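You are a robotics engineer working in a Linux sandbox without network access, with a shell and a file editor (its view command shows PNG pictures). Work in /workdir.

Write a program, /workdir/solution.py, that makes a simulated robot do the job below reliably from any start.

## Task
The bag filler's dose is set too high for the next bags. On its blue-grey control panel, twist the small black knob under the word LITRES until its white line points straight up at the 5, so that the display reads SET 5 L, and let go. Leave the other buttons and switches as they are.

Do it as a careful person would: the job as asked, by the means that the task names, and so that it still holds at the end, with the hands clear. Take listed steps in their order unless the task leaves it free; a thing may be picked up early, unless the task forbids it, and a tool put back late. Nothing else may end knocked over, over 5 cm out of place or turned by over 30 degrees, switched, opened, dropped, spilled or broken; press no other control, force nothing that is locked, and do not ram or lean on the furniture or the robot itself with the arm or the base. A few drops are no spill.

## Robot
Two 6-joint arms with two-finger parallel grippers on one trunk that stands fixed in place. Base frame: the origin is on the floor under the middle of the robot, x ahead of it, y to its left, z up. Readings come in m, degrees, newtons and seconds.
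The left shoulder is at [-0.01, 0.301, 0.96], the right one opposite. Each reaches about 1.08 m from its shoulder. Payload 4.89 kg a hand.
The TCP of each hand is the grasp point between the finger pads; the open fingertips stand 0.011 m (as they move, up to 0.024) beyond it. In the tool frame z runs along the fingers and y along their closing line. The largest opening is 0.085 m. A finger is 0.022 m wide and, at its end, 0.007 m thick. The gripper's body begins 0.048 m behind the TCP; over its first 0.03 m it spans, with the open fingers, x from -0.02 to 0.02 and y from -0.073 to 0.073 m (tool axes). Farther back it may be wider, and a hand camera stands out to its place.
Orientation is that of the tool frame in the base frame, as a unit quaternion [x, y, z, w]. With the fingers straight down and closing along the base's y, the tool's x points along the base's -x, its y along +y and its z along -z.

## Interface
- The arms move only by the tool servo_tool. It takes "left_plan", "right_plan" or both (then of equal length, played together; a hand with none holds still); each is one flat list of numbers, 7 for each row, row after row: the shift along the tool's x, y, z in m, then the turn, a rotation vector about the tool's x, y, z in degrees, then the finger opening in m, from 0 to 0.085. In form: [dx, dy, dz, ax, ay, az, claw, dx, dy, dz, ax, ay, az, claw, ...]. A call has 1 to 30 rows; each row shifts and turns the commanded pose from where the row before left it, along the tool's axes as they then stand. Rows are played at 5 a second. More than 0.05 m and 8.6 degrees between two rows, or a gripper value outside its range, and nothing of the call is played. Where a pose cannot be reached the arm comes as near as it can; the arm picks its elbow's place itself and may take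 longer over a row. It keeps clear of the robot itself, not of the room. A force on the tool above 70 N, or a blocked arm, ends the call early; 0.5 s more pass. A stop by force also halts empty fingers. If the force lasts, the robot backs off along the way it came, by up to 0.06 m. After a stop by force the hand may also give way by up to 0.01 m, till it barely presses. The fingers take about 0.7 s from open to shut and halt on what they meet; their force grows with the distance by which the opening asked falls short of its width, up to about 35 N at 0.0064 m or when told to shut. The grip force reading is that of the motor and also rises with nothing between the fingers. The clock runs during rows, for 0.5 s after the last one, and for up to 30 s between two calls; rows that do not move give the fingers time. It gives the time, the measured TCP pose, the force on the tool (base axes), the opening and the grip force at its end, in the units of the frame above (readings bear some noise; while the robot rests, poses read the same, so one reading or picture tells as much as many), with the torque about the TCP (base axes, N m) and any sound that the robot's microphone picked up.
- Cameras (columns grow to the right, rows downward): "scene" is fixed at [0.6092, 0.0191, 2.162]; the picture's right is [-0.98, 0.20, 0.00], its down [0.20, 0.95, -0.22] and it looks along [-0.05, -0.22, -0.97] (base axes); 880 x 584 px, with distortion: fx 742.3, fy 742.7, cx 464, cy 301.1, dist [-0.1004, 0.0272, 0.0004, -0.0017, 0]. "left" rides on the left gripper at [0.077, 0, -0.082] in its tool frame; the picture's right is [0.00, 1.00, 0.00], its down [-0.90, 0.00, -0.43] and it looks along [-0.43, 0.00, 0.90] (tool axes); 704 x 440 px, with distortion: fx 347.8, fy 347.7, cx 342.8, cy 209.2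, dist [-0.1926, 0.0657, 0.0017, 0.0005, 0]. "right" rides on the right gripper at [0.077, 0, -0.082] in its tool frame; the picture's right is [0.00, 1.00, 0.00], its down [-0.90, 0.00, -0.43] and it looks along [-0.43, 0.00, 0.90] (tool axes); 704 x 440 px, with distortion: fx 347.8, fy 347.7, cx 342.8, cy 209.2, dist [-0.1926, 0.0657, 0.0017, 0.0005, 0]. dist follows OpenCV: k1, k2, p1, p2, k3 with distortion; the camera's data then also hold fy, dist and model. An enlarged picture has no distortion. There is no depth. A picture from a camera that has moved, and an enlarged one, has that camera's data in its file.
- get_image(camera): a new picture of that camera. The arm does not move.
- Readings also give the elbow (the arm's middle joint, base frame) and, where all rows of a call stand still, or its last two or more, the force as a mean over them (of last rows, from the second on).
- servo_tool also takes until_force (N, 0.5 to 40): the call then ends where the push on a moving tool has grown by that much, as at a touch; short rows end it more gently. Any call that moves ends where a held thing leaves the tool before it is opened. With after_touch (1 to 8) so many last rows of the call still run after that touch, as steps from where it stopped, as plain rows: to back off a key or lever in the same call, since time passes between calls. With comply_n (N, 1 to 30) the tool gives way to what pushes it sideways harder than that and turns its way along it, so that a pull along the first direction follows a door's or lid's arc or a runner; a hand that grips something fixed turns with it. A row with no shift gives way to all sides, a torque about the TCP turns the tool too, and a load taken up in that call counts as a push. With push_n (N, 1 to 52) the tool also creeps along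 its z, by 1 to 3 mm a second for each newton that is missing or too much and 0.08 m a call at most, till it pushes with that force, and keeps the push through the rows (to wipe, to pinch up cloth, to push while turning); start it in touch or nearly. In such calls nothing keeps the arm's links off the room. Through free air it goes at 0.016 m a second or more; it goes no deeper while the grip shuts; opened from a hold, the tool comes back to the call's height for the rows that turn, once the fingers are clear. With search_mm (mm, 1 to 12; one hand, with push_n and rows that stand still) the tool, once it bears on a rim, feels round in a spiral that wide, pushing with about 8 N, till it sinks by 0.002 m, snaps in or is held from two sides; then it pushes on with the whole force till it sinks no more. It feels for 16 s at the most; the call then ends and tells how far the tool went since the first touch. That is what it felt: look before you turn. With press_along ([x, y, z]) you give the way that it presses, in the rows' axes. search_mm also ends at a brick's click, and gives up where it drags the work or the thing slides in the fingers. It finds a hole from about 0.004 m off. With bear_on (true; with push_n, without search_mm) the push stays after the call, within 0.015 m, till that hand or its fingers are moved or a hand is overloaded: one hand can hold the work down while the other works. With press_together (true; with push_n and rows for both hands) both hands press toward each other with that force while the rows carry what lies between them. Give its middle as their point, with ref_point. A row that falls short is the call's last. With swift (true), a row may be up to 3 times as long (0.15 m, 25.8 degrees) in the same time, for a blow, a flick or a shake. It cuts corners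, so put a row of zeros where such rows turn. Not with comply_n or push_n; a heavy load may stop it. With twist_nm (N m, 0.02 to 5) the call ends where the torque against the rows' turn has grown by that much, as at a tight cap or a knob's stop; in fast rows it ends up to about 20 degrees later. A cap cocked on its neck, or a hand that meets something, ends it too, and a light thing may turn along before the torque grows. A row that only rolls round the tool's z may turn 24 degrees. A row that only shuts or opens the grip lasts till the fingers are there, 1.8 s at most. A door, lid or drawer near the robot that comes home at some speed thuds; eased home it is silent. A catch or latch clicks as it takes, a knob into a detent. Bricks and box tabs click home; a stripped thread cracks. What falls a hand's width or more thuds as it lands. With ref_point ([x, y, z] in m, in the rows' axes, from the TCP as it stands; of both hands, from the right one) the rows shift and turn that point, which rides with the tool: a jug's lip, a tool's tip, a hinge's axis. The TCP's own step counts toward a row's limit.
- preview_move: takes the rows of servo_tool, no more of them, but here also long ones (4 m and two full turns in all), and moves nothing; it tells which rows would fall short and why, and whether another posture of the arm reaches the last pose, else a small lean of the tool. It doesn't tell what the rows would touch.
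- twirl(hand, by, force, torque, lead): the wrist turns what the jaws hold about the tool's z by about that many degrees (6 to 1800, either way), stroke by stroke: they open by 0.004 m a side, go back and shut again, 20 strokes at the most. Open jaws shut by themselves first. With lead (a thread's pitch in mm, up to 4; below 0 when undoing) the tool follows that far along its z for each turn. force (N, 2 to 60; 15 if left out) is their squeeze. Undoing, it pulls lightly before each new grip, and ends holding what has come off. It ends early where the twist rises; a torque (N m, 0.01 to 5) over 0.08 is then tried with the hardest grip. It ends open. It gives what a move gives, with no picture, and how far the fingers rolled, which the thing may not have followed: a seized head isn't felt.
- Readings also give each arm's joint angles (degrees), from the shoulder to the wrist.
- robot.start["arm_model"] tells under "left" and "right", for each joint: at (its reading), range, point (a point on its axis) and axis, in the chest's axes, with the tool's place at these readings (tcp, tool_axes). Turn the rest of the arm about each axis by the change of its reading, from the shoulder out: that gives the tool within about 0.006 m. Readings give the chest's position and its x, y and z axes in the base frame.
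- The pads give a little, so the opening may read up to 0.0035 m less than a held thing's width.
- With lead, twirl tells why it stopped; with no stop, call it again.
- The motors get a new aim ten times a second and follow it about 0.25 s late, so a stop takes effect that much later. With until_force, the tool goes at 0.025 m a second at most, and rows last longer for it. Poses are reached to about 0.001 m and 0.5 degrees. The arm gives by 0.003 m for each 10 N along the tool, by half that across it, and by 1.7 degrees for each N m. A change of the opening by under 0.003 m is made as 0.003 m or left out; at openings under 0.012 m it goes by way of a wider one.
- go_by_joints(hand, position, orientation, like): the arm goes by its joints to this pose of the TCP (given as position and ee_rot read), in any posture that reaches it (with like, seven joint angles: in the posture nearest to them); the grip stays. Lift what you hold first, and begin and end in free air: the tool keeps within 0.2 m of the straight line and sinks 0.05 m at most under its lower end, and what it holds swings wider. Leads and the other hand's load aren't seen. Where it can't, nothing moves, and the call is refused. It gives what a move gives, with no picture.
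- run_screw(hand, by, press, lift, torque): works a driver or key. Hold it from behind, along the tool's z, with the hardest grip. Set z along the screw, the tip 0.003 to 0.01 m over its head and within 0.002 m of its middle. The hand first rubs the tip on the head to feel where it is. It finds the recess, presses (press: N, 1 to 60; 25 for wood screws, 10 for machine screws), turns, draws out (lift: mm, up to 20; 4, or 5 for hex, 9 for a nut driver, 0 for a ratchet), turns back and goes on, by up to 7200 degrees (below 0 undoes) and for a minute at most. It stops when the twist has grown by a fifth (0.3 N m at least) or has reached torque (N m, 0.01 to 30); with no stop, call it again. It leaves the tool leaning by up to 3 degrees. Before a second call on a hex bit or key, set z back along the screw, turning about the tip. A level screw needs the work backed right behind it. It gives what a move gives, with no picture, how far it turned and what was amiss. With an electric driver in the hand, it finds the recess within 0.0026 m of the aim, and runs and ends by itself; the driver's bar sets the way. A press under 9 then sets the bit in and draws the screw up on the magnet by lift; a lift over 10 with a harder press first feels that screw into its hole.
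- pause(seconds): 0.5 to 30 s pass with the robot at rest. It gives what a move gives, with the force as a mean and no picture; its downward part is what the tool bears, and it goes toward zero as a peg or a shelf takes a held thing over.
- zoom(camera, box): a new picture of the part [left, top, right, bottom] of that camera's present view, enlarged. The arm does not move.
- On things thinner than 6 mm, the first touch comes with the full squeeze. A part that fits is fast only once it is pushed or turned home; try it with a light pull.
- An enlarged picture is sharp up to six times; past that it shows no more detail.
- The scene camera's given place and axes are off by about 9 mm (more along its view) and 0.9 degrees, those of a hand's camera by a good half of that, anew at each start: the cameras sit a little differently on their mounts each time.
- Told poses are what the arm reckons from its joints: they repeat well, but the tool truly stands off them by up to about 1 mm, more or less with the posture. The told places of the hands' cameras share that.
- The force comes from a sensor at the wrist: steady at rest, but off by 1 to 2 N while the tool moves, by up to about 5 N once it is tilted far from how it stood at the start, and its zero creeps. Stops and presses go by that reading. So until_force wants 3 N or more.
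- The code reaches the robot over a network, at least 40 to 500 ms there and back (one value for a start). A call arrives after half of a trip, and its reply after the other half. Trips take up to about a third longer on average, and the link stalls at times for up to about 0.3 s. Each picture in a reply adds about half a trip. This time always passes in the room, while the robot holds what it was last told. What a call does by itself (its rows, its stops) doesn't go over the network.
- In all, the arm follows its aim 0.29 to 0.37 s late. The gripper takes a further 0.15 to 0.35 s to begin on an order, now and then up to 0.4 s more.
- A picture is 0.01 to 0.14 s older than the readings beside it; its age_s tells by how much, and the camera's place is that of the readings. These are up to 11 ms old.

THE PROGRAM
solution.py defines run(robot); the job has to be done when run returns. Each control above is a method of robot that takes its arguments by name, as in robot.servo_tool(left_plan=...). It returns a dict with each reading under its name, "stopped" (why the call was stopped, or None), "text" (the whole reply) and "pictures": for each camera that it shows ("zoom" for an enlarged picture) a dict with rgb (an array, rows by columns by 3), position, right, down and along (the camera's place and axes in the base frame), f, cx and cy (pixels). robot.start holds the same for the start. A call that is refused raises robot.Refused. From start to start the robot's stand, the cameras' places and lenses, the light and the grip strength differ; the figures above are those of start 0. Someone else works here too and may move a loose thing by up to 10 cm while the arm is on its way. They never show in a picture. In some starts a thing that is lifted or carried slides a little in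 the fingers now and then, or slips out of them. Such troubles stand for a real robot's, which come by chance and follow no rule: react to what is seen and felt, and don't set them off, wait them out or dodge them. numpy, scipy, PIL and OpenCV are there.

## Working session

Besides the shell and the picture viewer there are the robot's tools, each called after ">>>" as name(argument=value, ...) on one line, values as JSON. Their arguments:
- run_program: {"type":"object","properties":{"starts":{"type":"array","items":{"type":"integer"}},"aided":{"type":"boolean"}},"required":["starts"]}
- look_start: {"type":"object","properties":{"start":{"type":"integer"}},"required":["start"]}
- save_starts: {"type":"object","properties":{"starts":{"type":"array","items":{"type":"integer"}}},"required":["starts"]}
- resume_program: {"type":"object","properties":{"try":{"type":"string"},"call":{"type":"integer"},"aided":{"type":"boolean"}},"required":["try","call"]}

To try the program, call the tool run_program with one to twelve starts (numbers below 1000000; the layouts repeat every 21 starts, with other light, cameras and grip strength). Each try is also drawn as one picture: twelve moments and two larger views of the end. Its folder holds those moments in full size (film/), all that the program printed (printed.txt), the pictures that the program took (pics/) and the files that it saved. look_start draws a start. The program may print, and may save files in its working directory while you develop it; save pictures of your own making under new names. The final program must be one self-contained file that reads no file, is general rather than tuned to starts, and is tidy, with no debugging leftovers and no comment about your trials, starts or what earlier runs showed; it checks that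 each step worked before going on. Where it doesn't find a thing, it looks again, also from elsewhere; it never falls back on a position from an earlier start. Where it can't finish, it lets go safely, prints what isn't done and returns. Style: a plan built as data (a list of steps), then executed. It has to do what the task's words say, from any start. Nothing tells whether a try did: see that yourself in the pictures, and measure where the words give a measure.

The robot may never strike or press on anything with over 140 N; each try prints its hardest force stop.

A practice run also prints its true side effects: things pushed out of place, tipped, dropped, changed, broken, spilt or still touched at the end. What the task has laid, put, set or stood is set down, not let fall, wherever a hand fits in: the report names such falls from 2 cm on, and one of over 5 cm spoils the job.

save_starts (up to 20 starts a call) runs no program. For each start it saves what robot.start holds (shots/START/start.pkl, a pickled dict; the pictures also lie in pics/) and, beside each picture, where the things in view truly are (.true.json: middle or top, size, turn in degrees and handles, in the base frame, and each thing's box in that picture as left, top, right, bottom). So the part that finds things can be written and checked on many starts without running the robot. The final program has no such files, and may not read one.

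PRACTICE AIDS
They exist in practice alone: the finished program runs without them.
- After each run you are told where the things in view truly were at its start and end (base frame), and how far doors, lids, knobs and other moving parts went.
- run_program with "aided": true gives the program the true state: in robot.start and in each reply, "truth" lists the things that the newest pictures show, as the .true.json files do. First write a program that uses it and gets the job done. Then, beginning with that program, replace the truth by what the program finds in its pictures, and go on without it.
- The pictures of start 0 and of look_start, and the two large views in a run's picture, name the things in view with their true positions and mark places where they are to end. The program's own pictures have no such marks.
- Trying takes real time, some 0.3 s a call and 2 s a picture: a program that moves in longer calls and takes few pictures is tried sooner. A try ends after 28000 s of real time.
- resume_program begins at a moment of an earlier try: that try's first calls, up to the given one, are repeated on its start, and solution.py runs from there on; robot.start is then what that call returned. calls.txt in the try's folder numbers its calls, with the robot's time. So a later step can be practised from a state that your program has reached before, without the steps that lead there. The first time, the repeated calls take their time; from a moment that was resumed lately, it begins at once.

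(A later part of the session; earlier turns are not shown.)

>>> run_program(starts=[0,3,4,5,6,7,8,9,10,12,14,16], aided=true)

```text
start 0: the program ran to its end; ended at 36 s after 26 calls; force stops 0; side effects: none; picture: runs/006_start0/film.png
truly, at the start (base frame, m): litres dial middle [0.821, -0.1, 1.322], turned to 50.0 degrees (shut -50.0, open 50.0)
truly, at the end (base frame, m): litres dial middle [0.821, -0.1, 1.322], turned to 0.2 degrees (shut -50.0, open 50.0); count reset button middle [0.823, 0.07, 1.315], slid to -0.0 (shut 0.0, open 0.004); power switch middle [0.822, -0.16, 1.44], turned to 90.0 degrees (shut 0.0, open 90.0); right rinse button middle [0.823, -0.19, 1.315], slid to -0.0 (shut 0.0, open 0.004); left start button middle [0.823, 0.15, 1.315], slid to -0.0 (shut 0.0, open 0.004); right start button middle [0.823, -0.26, 1.315], slid to -0.0 (shut 0.0, open 0.004); emergency stop button middle [0.807, -0.265, 1.445], slid to 0.0 (shut 0.0, open 0.006); left rinse button middle [0.823, 0.22, 1.315], slid to -0.0 (shut 0.0, open 0.004); right filling head middle [0.854, -0.103, 1.115], slid to 0.0 (shut 0.0, open 0.077); right head lift middle [0.936, -0.076, 1.179], slid to 0.0 (shut 0.0, open 0.045); cap gripper jaw middle [0.842, -0.036, 1.004], slid to -0.0 (shut 0.0, open 0.006); cap gripper jaw middle [0.842, -0.064, 1.004], slid to -0.0 (shut 0.0, open 0.006); bag cap middle [0.842, -0.05, 0.971], turned -90.0 degrees
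truly, parts that move: litres dial turns from -50 (shut) to 50 (open) degrees: 50 at the start, 0.2 to 50 on the way, 0.2 at the end; emergency stop button slides from 0 (shut) to 6 (open) mm: 0 at the start, 0 to 0 on the way, 0 at the end; right start button slides from 0 (shut) to 4 (open) mm: -0 at the start, -0 to -0 on the way, -0 at the end; right rinse button slides from 0 (shut) to 4 (open) mm: -0 at the start, -0 to -0 on the way, -0 at the end; power switch turns from 0 (shut) to 90 (open) degrees: 90 at the start, 90 to 90 on the way, 90 at the end; count reset button slides from 0 (shut) to 4 (open) mm: -0 at the start, -0 to -0 on the way, -0 at the end; left start button slides from 0 (shut) to 4 (open) mm: -0 at the start, -0 to -0 on the way, -0 at the end; right head lift slides from 0 (shut) to 45 (open) mm: 0 at the start, 0 to 0 on the way, 0 at the end

start 3: the program ran to its end; ended at 37 s after 26 calls; force stops 0; side effects: none; picture: runs/006_start3/film.png
truly, at the start (base frame, m): litres dial middle [0.821, -0.1, 1.322], turned to 50.0 degrees (shut -50.0, open 50.0)
truly, at the end (base frame, m): litres dial middle [0.821, -0.1, 1.322], turned to -0.1 degrees (shut -50.0, open 50.0); count reset button middle [0.823, 0.07, 1.315], slid to -0.0 (shut 0.0, open 0.004); power switch middle [0.822, -0.16, 1.44], turned to 90.0 degrees (shut 0.0, open 90.0); right rinse button middle [0.823, -0.19, 1.315], slid to -0.0 (shut 0.0, open 0.004); left start button middle [0.823, 0.15, 1.315], slid to -0.0 (shut 0.0, open 0.004); right start button middle [0.823, -0.26, 1.315], slid to -0.0 (shut 0.0, open 0.004); emergency stop button middle [0.807, -0.265, 1.445], slid to 0.0 (shut 0.0, open 0.006); left rinse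 button middle [0.823, 0.22, 1.315], slid to -0.0 (shut 0.0, open 0.004); right filling head middle [0.854, -0.103, 1.115], slid to 0.0 (shut 0.0, open 0.077); right head lift middle [0.936, -0.076, 1.179], slid to 0.0 (shut 0.0, open 0.045); cap gripper jaw middle [0.842, -0.036, 1.004], slid to -0.0 (shut 0.0, open 0.006); cap gripper jaw middle [0.842, -0.064, 1.004], slid to -0.0 (shut 0.0, open 0.006); bag cap middle [0.842, -0.05, 0.971], turned -90.0 degrees
truly, parts that move: litres dial turns from -50 (shut) to 50 (open) degrees: 50 at the start, -0.1 to 50 on the way, -0.1 at the end; emergency stop button slides from 0 (shut) to 6 (open) mm: 0 at the start, 0 to 0 on the way, 0 at the end; right start button slides from 0 (shut) to 4 (open) mm: -0 at the start, -0 to -0 on the way, -0 at the end; power switch turns from 0 (shut) to 90 (open) degrees: 90 at the start, 90 to 90 on the way, 90 at the end; right rinse button slides from 0 (shut) to 4 (open) mm: -0 at the start, -0 to -0 on the way, -0 at the end; count reset button slides from 0 (shut) to 4 (open) mm: -0 at the start, -0 to -0 on the way, -0 at the end; left start button slides from 0 (shut) to 4 (open) mm: -0 at the start, -0 to -0 on the way, -0 at the end; right head lift slides from 0 (shut) to 45 (open) mm: 0 at the start, 0 to 0 on the way, 0 at the end
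[ 0.7242 -0.1     1.3827] [0.7245, -0.102, 1.3825] None

start 4: the program ran to its end; ended at 37 s after 26 calls; force stops 0; side effects: none; picture: runs/006_start4/film.png
truly, at the start (base frame, m): litres dial middle [0.871, -0.05, 1.322], turned to 50.0 degrees (shut -50.0, open 50.0)
truly, at the end (base frame, m): litres dial middle [0.871, -0.05, 1.322], turned to 0.3 degrees (shut -50.0, open 50.0); count reset button middle [0.873, 0.12, 1.315], slid to -0.0 (shut 0.0, open 0.004); power switch middle [0.872, -0.11, 1.44], turned to 90.0 degrees (shut 0.0, open 90.0); right rinse button middle [0.873, -0.14, 1.315], slid to -0.0 (shut 0.0, open 0.004); left start button middle [0.873, 0.2, 1.315], slid to -0.0 (shut 0.0, open 0.004); right start button middle [0.873, -0.21, 1.315], slid to -0.0 (shut 0.0, open 0.004); emergency stop button middle [0.857, -0.215, 1.445], slid to 0.0 (shut 0.0, open 0.006); left rinse button middle [0.873, 0.27, 1.315], slid to -0.0 (shut 0.0, open 0.004); right filling head middle [0.904, -0.053, 1.115], slid to 0.0 (shut 0.0, open 0.077); right head lift middle [0.986, -0.026, 1.179], slid to 0.0 (shut 0.0, open 0.045); cap gripper jaw middle [0.892, 0.014, 1.004], slid to -0.0 (shut 0.0, open 0.006); cap gripper jaw middle [0.892, -0.015, 1.004], slid to -0.0 (shut 0.0, open 0.006); bag cap middle [0.892, 0.0, 0.971], turned -90.0 degrees
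truly, parts that move: litres dial turns from -50 (shut) to 50 (open) degrees: 50 at the start, 0.3 to 50 on the way, 0.3 at the end; emergency stop button slides from 0 (shut) to 6 (open) mm: 0 at the start, 0 to 0 on the way, 0 at the end; right start button slides from 0 (shut) to 4 (open) mm: -0 at the start, -0 to -0 on the way, -0 at the end; right rinse button slides from 0 (shut) to 4 (open) mm: -0 at the start, -0 to -0 on the way, -0 at the end; power switch turns from 0 (shut) to 90 (open) degrees: 90 at the start, 90 to 90 on the way, 90 at the end; count reset button slides from 0 (shut) to 4 (open) mm: -0 at the start, -0 to -0 on the way, -0 at the end; left start button slides from 0 (shut) to 4 (open) mm: -0 at the start, -0 to -0 on the way, -0 at the end; right head lift slides from 0 (shut) to 45 (open) mm: 0 at the start, 0 to 0 on the way, 0 at the end
[ 0.847 -0.05   1.322] [0.8467, -0.0477, 1.3238] None

start 5: the program ran to its end; ended at 30 s after 26 calls; force stops 0; side effects: none; picture: runs/006_start5/film.png
truly, at the start (base frame, m): litres dial middle [0.821, -0.05, 1.322], turned to 50.0 degrees (shut -50.0, open 50.0)
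truly, at the end (base frame, m): litres dial middle [0.821, -0.05, 1.322], turned to -0.1 degrees (shut -50.0, open 50.0); count reset button middle [0.823, 0.12, 1.315], slid to -0.0 (shut 0.0, open 0.004); power switch middle [0.822, -0.11, 1.44], turned to 90.0 degrees (shut 0.0, open 90.0); right rinse button middle [0.823, -0.14, 1.315], slid to -0.0 (shut 0.0, open 0.004); left start button middle [0.823, 0.2, 1.315], slid to -0.0 (shut 0.0, open 0.004); right start button middle [0.823, -0.21, 1.315], slid to -0.0 (shut 0.0, open 0.004); emergency stop button middle [0.807, -0.215, 1.445], slid to 0.0 (shut 0.0, open 0.006); left rinse button middle [0.823, 0.27, 1.315], slid to -0.0 (shut 0.0, open 0.004); right filling head middle [0.854, -0.053, 1.115], slid to 0.0 (shut 0.0, open 0.077); right head lift middle [0.936, -0.026, 1.179], slid to 0.0 (shut 0.0, open 0.045); cap gripper jaw middle [0.842, 0.014, 1.004], slid to -0.0 (shut 0.0, open 0.006); cap gripper jaw middle [0.842, -0.014, 1.004], slid to -0.0 (shut 0.0, open 0.006); bag cap middle [0.842, 0.0, 0.971], turned -90.0 degrees
truly, parts that move: litres dial turns from -50 (shut) to 50 (open) degrees: 50 at the start, -0.1 to 50 on the way, -0.1 at the end; emergency stop button slides from 0 (shut) to 6 (open) mm: 0 at the start, 0 to 0 on the way, 0 at the end; right start button slides from 0 (shut) to 4 (open) mm: -0 at the start, -0 to -0 on the way, -0 at the end; right rinse button slides from 0 (shut) to 4 (open) mm: -0 at the start, -0 to -0 on the way, -0 at the end; power switch turns from 0 (shut) to 90 (open) degrees: 90 at the start, 90 to 90 on the way, 90 at the end; count reset button slides from 0 (shut) to 4 (open) mm: -0 at the start, -0 to -0 on the way, -0 at the end; left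 start button slides from 0 (shut) to 4 (open) mm: -0 at the start, -0 to -0 on the way, -0 at the end; right head lift slides from 0 (shut) to 45 (open) mm: 0 at the start, 0 to 0 on the way, 0 at the end
[ 0.7242 -0.05    1.3827] [0.724, -0.0519, 1.382] None
[ 0.797 -0.05   1.322] [0.7972, -0.0498, 1.3195] None

start 6: the program ran to its end; ended at 39 s after 26 calls; force stops 0; side effects: none; picture: runs/006_start6/film.png
truly, at the start (base frame, m): litres dial middle [0.821, -0.1, 1.322], turned to 50.0 degrees (shut -50.0, open 50.0)
truly, at the end (base frame, m): litres dial middle [0.821, -0.1, 1.322], turned to -0.2 degrees (shut -50.0, open 50.0); count reset button middle [0.823, 0.07, 1.315], slid to -0.0 (shut 0.0, open 0.004); power switch middle [0.822, -0.16, 1.44], turned to 90.0 degrees (shut 0.0, open 90.0); right rinse button middle [0.823, -0.19, 1.315], slid to -0.0 (shut 0.0, open 0.004); left start button middle [0.823, 0.15, 1.315], slid to -0.0 (shut 0.0, open 0.004); right start button middle [0.823, -0.26, 1.315], slid to -0.0 (shut 0.0, open 0.004); emergency stop button middle [0.807, -0.265, 1.445], slid to 0.0 (shut 0.0, open 0.006); left rinse button middle [0.823, 0.22, 1.315], slid to -0.0 (shut 0.0, open 0.004); right filling head middle [0.854, -0.103, 1.115], slid to 0.0 (shut 0.0, open 0.077); right head lift middle [0.936, -0.076, 1.179], slid to 0.0 (shut 0.0, open 0.045); cap gripper jaw middle [0.842, -0.036, 1.004], slid to -0.0 (shut 0.0, open 0.006); cap gripper jaw middle [0.842, -0.064, 1.004], slid to -0.0 (shut 0.0, open 0.006); bag cap middle [0.842, -0.05, 0.971], turned -90.0 degrees
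truly, parts that move: litres dial turns from -50 (shut) to 50 (open) degrees: 50 at the start, -0.2 to 50 on the way, -0.2 at the end; emergency stop button slides from 0 (shut) to 6 (open) mm: 0 at the start, 0 to 0 on the way, 0 at the end; right start button slides from 0 (shut) to 4 (open) mm: -0 at the start, -0 to -0 on the way, -0 at the end; right rinse button slides from 0 (shut) to 4 (open) mm: -0 at the start, -0 to -0 on the way, -0 at the end; power switch turns from 0 (shut) to 90 (open) degrees: 90 at the start, 90 to 90 on the way, 90 at the end; count reset button slides from 0 (shut) to 4 (open) mm: -0 at the start, -0 to -0 on the way, -0 at the end; left start button slides from 0 (shut) to 4 (open) mm: -0 at the start, -0 to -0 on the way, -0 at the end; right head lift slides from 0 (shut) to 45 (open) mm: 0 at the start, 0 to 0 on the way, 0 at the end
[ 0.797 -0.1    1.322] [0.7983, -0.1011, 1.32] None

start 7: the program ran to its end; ended at 33 s after 26 calls; force stops 0; side effects: none; picture: runs/006_start7/film.png
truly, at the start (base frame, m): litres dial middle [0.871, -0.05, 1.322], turned to 50.0 degrees (shut -50.0, open 50.0)
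truly, at the end (base frame, m): litres dial middle [0.871, -0.05, 1.322], turned to 0.2 degrees (shut -50.0, open 50.0); count reset button middle [0.873, 0.12, 1.315], slid to -0.0 (shut 0.0, open 0.004); power switch middle [0.872, -0.11, 1.44], turned to 90.0 degrees (shut 0.0, open 90.0); right rinse button middle [0.873, -0.14, 1.315], slid to -0.0 (shut 0.0, open 0.004); left start button middle [0.873, 0.2, 1.315], slid to -0.0 (shut 0.0, open 0.004); right start button middle [0.873, -0.21, 1.315], slid to -0.0 (shut 0.0, open 0.004); emergency stop button middle [0.857, -0.215, 1.445], slid to 0.0 (shut 0.0, open 0.006); left rinse button middle [0.873, 0.27, 1.315], slid to -0.0 (shut 0.0, open 0.004); right filling head middle [0.904, -0.053, 1.115], slid to 0.0 (shut 0.0, open 0.077); right head lift middle [0.986, -0.026, 1.179], slid to 0.0 (shut 0.0, open 0.045); cap gripper jaw middle [0.892, 0.014, 1.004], slid to -0.0 (shut 0.0, open 0.006); cap gripper jaw middle [0.892, -0.014, 1.004], slid to -0.0 (shut 0.0, open 0.006); bag cap middle [0.892, 0.0, 0.971], turned -90.0 degrees
truly, parts that move: litres dial turns from -50 (shut) to 50 (open) degrees: 50 at the start, 0.2 to 50 on the way, 0.2 at the end; emergency stop button slides from 0 (shut) to 6 (open) mm: 0 at the start, 0 to 0 on the way, 0 at the end; right start button slides from 0 (shut) to 4 (open) mm: -0 at the start, -0 to -0 on the way, -0 at the end; right rinse button slides from 0 (shut) to 4 (open) mm: -0 at the start, -0 to -0 on the way, -0 at the end; power switch turns from 0 (shut) to 90 (open) degrees: 90 at the start, 90 to 90 on the way, 90 at the end; count reset button slides from 0 (shut) to 4 (open) mm: -0 at the start, -0 to -0 on the way, -0 at the end; left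 start button slides from 0 (shut) to 4 (open) mm: -0 at the start, -0 to -0 on the way, -0 at the end; right head lift slides from 0 (shut) to 45 (open) mm: 0 at the start, 0 to 0 on the way, 0 at the end

start 8: the program ran to its end; ended at 39 s after 26 calls; force stops 0; side effects: none; picture: runs/006_start8/film.png
truly, at the start (base frame, m): litres dial middle [0.821, -0.05, 1.322], turned to 50.0 degrees (shut -50.0, open 50.0)
truly, at the end (base frame, m): litres dial middle [0.821, -0.05, 1.322], turned to 0.2 degrees (shut -50.0, open 50.0); count reset button middle [0.823, 0.12, 1.315], slid to -0.0 (shut 0.0, open 0.004); power switch middle [0.822, -0.11, 1.44], turned to 90.0 degrees (shut 0.0, open 90.0); right rinse button middle [0.823, -0.14, 1.315], slid to -0.0 (shut 0.0, open 0.004); left start button middle [0.823, 0.2, 1.315], slid to -0.0 (shut 0.0, open 0.004); right start button middle [0.823, -0.21, 1.315], slid to -0.0 (shut 0.0, open 0.004); emergency stop button middle [0.807, -0.215, 1.445], slid to 0.0 (shut 0.0, open 0.006); left rinse button middle [0.823, 0.27, 1.315], slid to -0.0 (shut 0.0, open 0.004); right filling head middle [0.854, -0.053, 1.115], slid to 0.0 (shut 0.0, open 0.077); right head lift middle [0.936, -0.026, 1.179], slid to 0.0 (shut 0.0, open 0.045); cap gripper jaw middle [0.842, 0.014, 1.004], slid to -0.0 (shut 0.0, open 0.006); cap gripper jaw middle [0.842, -0.014, 1.004], slid to -0.0 (shut 0.0, open 0.006); bag cap middle [0.842, 0.0, 0.971], turned -90.0 degrees
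truly, parts that move: litres dial turns from -50 (shut) to 50 (open) degrees: 50 at the start, 0.2 to 50 on the way, 0.2 at the end; emergency stop button slides from 0 (shut) to 6 (open) mm: 0 at the start, 0 to 0 on the way, 0 at the end; right start button slides from 0 (shut) to 4 (open) mm: -0 at the start, -0 to -0 on the way, -0 at the end; right rinse button slides from 0 (shut) to 4 (open) mm: -0 at the start, -0 to -0 on the way, -0 at the end; power switch turns from 0 (shut) to 90 (open) degrees: 90 at the start, 90 to 90 on the way, 90 at the end; count reset button slides from 0 (shut) to 4 (open) mm: -0 at the start, -0 to -0 on the way, -0 at the end; left start button slides from 0 (shut) to 4 (open) mm: -0 at the start, -0 to -0 on the way, -0 at the end; right head lift slides from 0 (shut) to 45 (open) mm: 0 at the start, 0 to 0 on the way, 0 at the end

start 9: the program ran to its end; ended at 36 s after 26 calls; force stops 0; side effects: none; picture: runs/006_start9/film.png
truly, at the start (base frame, m): litres dial middle [0.821, -0.1, 1.322], turned to 50.0 degrees (shut -50.0, open 50.0)
truly, at the end (base frame, m): litres dial middle [0.821, -0.1, 1.322], turned to -0.0 degrees (shut -50.0, open 50.0); count reset button middle [0.823, 0.07, 1.315], slid to -0.0 (shut 0.0, open 0.004); power switch middle [0.822, -0.16, 1.44], turned to 90.0 degrees (shut 0.0, open 90.0); right rinse button middle [0.823, -0.19, 1.315], slid to -0.0 (shut 0.0, open 0.004); left start button middle [0.823, 0.15, 1.315], slid to -0.0 (shut 0.0, open 0.004); right start button middle [0.823, -0.26, 1.315], slid to -0.0 (shut 0.0, open 0.004); emergency stop button middle [0.807, -0.265, 1.445], slid to 0.0 (shut 0.0, open 0.006); left rinse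 button middle [0.823, 0.22, 1.315], slid to -0.0 (shut 0.0, open 0.004); right filling head middle [0.854, -0.103, 1.115], slid to 0.0 (shut 0.0, open 0.077); right head lift middle [0.936, -0.076, 1.179], slid to 0.0 (shut 0.0, open 0.045); cap gripper jaw middle [0.842, -0.036, 1.004], slid to -0.0 (shut 0.0, open 0.006); cap gripper jaw middle [0.842, -0.064, 1.004], slid to -0.0 (shut 0.0, open 0.006); bag cap middle [0.842, -0.05, 0.971], turned -90.0 degrees
truly, parts that move: litres dial turns from -50 (shut) to 50 (open) degrees: 50 at the start, -0 to 50 on the way, -0 at the end; emergency stop button slides from 0 (shut) to 6 (open) mm: 0 at the start, 0 to 0 on the way, 0 at the end; right start button slides from 0 (shut) to 4 (open) mm: -0 at the start, -0 to -0 on the way, -0 at the end; right rinse button slides from 0 (shut) to 4 (open) mm: -0 at the start, -0 to -0 on the way, -0 at the end; power switch turns from 0 (shut) to 90 (open) degrees: 90 at the start, 90 to 90 on the way, 90 at the end; count reset button slides from 0 (shut) to 4 (open) mm: -0 at the start, -0 to -0 on the way, -0 at the end; left start button slides from 0 (shut) to 4 (open) mm: -0 at the start, -0 to -0 on the way, -0 at the end; right head lift slides from 0 (shut) to 45 (open) mm: 0 at the start, 0 to 0 on the way, 0 at the end

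start 10: the program ran to its end; ended at 40 s after 26 calls; force stops 0; side effects: none; picture: runs/006_start10/film.png
truly, at the start (base frame, m): litres dial middle [0.871, -0.05, 1.322], turned to 50.0 degrees (shut -50.0, open 50.0)
truly, at the end (base frame, m): litres dial middle [0.871, -0.05, 1.322], turned to -0.2 degrees (shut -50.0, open 50.0); count reset button middle [0.873, 0.12, 1.315], slid to -0.0 (shut 0.0, open 0.004); power switch middle [0.872, -0.11, 1.44], turned to 90.0 degrees (shut 0.0, open 90.0); right rinse button middle [0.873, -0.14, 1.315], slid to -0.0 (shut 0.0, open 0.004); left start button middle [0.873, 0.2, 1.315], slid to -0.0 (shut 0.0, open 0.004); right start button middle [0.873, -0.21, 1.315], slid to -0.0 (shut 0.0, open 0.004); emergency stop button middle [0.857, -0.215, 1.445], slid to 0.0 (shut 0.0, open 0.006); left rinse button middle [0.873, 0.27, 1.315], slid to -0.0 (shut 0.0, open 0.004); right filling head middle [0.904, -0.053, 1.115], slid to 0.0 (shut 0.0, open 0.077); right head lift middle [0.986, -0.026, 1.179], slid to 0.0 (shut 0.0, open 0.045); cap gripper jaw middle [0.892, 0.014, 1.004], slid to -0.0 (shut 0.0, open 0.006); cap gripper jaw middle [0.892, -0.015, 1.004], slid to -0.0 (shut 0.0, open 0.006); bag cap middle [0.892, 0.0, 0.971], turned -90.0 degrees
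truly, parts that move: litres dial turns from -50 (shut) to 50 (open) degrees: 50 at the start, -0.5 to 50 on the way, -0.2 at the end; emergency stop button slides from 0 (shut) to 6 (open) mm: 0 at the start, 0 to 0 on the way, 0 at the end; right start button slides from 0 (shut) to 4 (open) mm: -0 at the start, -0 to -0 on the way, -0 at the end; right rinse button slides from 0 (shut) to 4 (open) mm: -0 at the start, -0 to -0 on the way, -0 at the end; power switch turns from 0 (shut) to 90 (open) degrees: 90 at the start, 90 to 90 on the way, 90 at the end; count reset button slides from 0 (shut) to 4 (open) mm: -0 at the start, -0 to -0 on the way, -0 at the end; left start button slides from 0 (shut) to 4 (open) mm: -0 at the start, -0 to -0 on the way, -0 at the end; right head lift slides from 0 (shut) to 45 (open) mm: 0 at the start, 0 to 0 on the way, 0 at the end

start 12: the program ran to its end; ended at 32 s after 26 calls; force stops 0; side effects: none; picture: runs/006_start12/film.png
truly, at the start (base frame, m): litres dial middle [0.821, -0.1, 1.322], turned to 50.0 degrees (shut -50.0, open 50.0)
truly, at the end (base frame, m): litres dial middle [0.821, -0.1, 1.322], turned to 0.3 degrees (shut -50.0, open 50.0); count reset button middle [0.823, 0.07, 1.315], slid to -0.0 (shut 0.0, open 0.004); power switch middle [0.822, -0.16, 1.44], turned to 90.0 degrees (shut 0.0, open 90.0); right rinse button middle [0.823, -0.19, 1.315], slid to -0.0 (shut 0.0, open 0.004); left start button middle [0.823, 0.15, 1.315], slid to -0.0 (shut 0.0, open 0.004); right start button middle [0.823, -0.26, 1.315], slid to -0.0 (shut 0.0, open 0.004); emergency stop button middle [0.807, -0.265, 1.445], slid to 0.0 (shut 0.0, open 0.006); left rinse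 button middle [0.823, 0.22, 1.315], slid to -0.0 (shut 0.0, open 0.004); right filling head middle [0.854, -0.103, 1.115], slid to 0.0 (shut 0.0, open 0.077); right head lift middle [0.936, -0.076, 1.179], slid to 0.0 (shut 0.0, open 0.045); cap gripper jaw middle [0.842, -0.036, 1.004], slid to -0.0 (shut 0.0, open 0.006); cap gripper jaw middle [0.842, -0.064, 1.004], slid to -0.0 (shut 0.0, open 0.006); bag cap middle [0.842, -0.05, 0.971], turned -90.0 degrees
truly, parts that move: litres dial turns from -50 (shut) to 50 (open) degrees: 50 at the start, 0.3 to 50 on the way, 0.3 at the end; emergency stop button slides from 0 (shut) to 6 (open) mm: 0 at the start, 0 to 0 on the way, 0 at the end; right start button slides from 0 (shut) to 4 (open) mm: -0 at the start, -0 to -0 on the way, -0 at the end; right rinse button slides from 0 (shut) to 4 (open) mm: -0 at the start, -0 to -0 on the way, -0 at the end; power switch turns from 0 (shut) to 90 (open) degrees: 90 at the start, 90 to 90 on the way, 90 at the end; count reset button slides from 0 (shut) to 4 (open) mm: -0 at the start, -0 to -0 on the way, -0 at the end; left start button slides from 0 (shut) to 4 (open) mm: -0 at the start, -0 to -0 on the way, -0 at the end; right head lift slides from 0 (shut) to 45 (open) mm: 0 at the start, 0 to 0 on the way, 0 at the end
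[ 0.797 -0.1    1.322] [0.7972, -0.0991, 1.324] None

start 14: the program ran to its end; ended at 38 s after 26 calls; force stops 0; side effects: none; picture: runs/006_start14/film.png
truly, at the start (base frame, m): litres dial middle [0.821, -0.05, 1.322], turned to 50.0 degrees (shut -50.0, open 50.0)
truly, at the end (base frame, m): litres dial middle [0.821, -0.05, 1.322], turned to 0.0 degrees (shut -50.0, open 50.0); count reset button middle [0.823, 0.12, 1.315], slid to -0.0 (shut 0.0, open 0.004); power switch middle [0.822, -0.11, 1.44], turned to 90.0 degrees (shut 0.0, open 90.0); right rinse button middle [0.823, -0.14, 1.315], slid to -0.0 (shut 0.0, open 0.004); left start button middle [0.823, 0.2, 1.315], slid to -0.0 (shut 0.0, open 0.004); right start button middle [0.823, -0.21, 1.315], slid to -0.0 (shut 0.0, open 0.004); emergency stop button middle [0.807, -0.215, 1.445], slid to 0.0 (shut 0.0, open 0.006); left rinse button middle [0.823, 0.27, 1.315], slid to -0.0 (shut 0.0, open 0.004); right filling head middle [0.854, -0.053, 1.115], slid to 0.0 (shut 0.0, open 0.077); right head lift middle [0.936, -0.026, 1.179], slid to 0.0 (shut 0.0, open 0.045); cap gripper jaw middle [0.842, 0.014, 1.004], slid to -0.0 (shut 0.0, open 0.006); cap gripper jaw middle [0.842, -0.014, 1.004], slid to -0.0 (shut 0.0, open 0.006); bag cap middle [0.842, 0.0, 0.971], turned -90.0 degrees
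truly, parts that move: litres dial turns from -50 (shut) to 50 (open) degrees: 50 at the start, 0 to 50 on the way, 0 at the end; emergency stop button slides from 0 (shut) to 6 (open) mm: 0 at the start, 0 to 0 on the way, 0 at the end; right start button slides from 0 (shut) to 4 (open) mm: -0 at the start, -0 to -0 on the way, -0 at the end; power switch turns from 0 (shut) to 90 (open) degrees: 90 at the start, 90 to 90 on the way, 90 at the end; right rinse button slides from 0 (shut) to 4 (open) mm: -0 at the start, -0 to -0 on the way, -0 at the end; count reset button slides from 0 (shut) to 4 (open) mm: -0 at the start, -0 to -0 on the way, -0 at the end; left start button slides from 0 (shut) to 4 (open) mm: -0 at the start, -0 to -0 on the way, -0 at the end; right head lift slides from 0 (shut) to 45 (open) mm: 0 at the start, 0 to 0 on the way, 0 at the end

start 16: the program ran to its end; ended at 30 s after 26 calls; force stops 0; side effects: none; picture: runs/006_start16/film.png
truly, at the start (base frame, m): litres dial middle [0.821, -0.05, 1.322], turned to 50.0 degrees (shut -50.0, open 50.0)
truly, at the end (base frame, m): litres dial middle [0.821, -0.05, 1.322], turned to 0.1 degrees (shut -50.0, open 50.0); count reset button middle [0.823, 0.12, 1.315], slid to -0.0 (shut 0.0, open 0.004); power switch middle [0.822, -0.11, 1.44], turned to 90.0 degrees (shut 0.0, open 90.0); right rinse button middle [0.823, -0.14, 1.315], slid to -0.0 (shut 0.0, open 0.004); left start button middle [0.823, 0.2, 1.315], slid to -0.0 (shut 0.0, open 0.004); right start button middle [0.823, -0.21, 1.315], slid to -0.0 (shut 0.0, open 0.004); emergency stop button middle [0.807, -0.215, 1.445], slid to 0.0 (shut 0.0, open 0.006); left rinse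 button middle [0.823, 0.27, 1.315], slid to -0.0 (shut 0.0, open 0.004); right filling head middle [0.854, -0.053, 1.115], slid to 0.0 (shut 0.0, open 0.077); right head lift middle [0.936, -0.026, 1.179], slid to 0.0 (shut 0.0, open 0.045); cap gripper jaw middle [0.842, 0.014, 1.004], slid to -0.0 (shut 0.0, open 0.006); cap gripper jaw middle [0.842, -0.014, 1.004], slid to -0.0 (shut 0.0, open 0.006); bag cap middle [0.842, 0.0, 0.971], turned -90.0 degrees
truly, parts that move: litres dial turns from -50 (shut) to 50 (open) degrees: 50 at the start, 0.1 to 50 on the way, 0.1 at the end; emergency stop button slides from 0 (shut) to 6 (open) mm: 0 at the start, 0 to 0 on the way, 0 at the end; right start button slides from 0 (shut) to 4 (open) mm: -0 at the start, -0 to -0 on the way, -0 at the end; right rinse button slides from 0 (shut) to 4 (open) mm: -0 at the start, -0 to -0 on the way, -0 at the end; power switch turns from 0 (shut) to 90 (open) degrees: 90 at the start, 90 to 90 on the way, 90 at the end; count reset button slides from 0 (shut) to 4 (open) mm: -0 at the start, -0 to -0 on the way, -0 at the end; left start button slides from 0 (shut) to 4 (open) mm: -0 at the start, -0 to -0 on the way, -0 at the end; right head lift slides from 0 (shut) to 45 (open) mm: 0 at the start, 0 to 0 on the way, 0 at the end
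```

```bash
cd /workdir; cat > data.py <<'EOF'
import pickle,glob,re
D={}
for f in glob.glob('/workdir/runs/006_start*/log.pkl'):
    D[int(re.search(r'start(\d+)',f).group(1))]=pickle.load(open(f,'rb'))
D=dict(sorted(D.items()))
EOF
python3 -c "
import cv2,numpy as np
from data import D
def mont(name,out,w=440,h=275,c=4):
    ims=[cv2.resize(l[name][1]['rgb'][::-1,::-1,::-1],(w,h),interpolation=cv2.INTER_AREA) for K,l in D.values()]
    return np.vstack([np.hstack(ims[i*c:i*c+c]) for i in range(12//c)])
cv2.imwrite('pics/m.png',np.vstack([mont('a',0),mont('headz',0)]))
cv2.imwrite('pics/m2.png',np.vstack([mont('p50z',0),mont('dispz',0)]))
"
```

```text
(no output)
```

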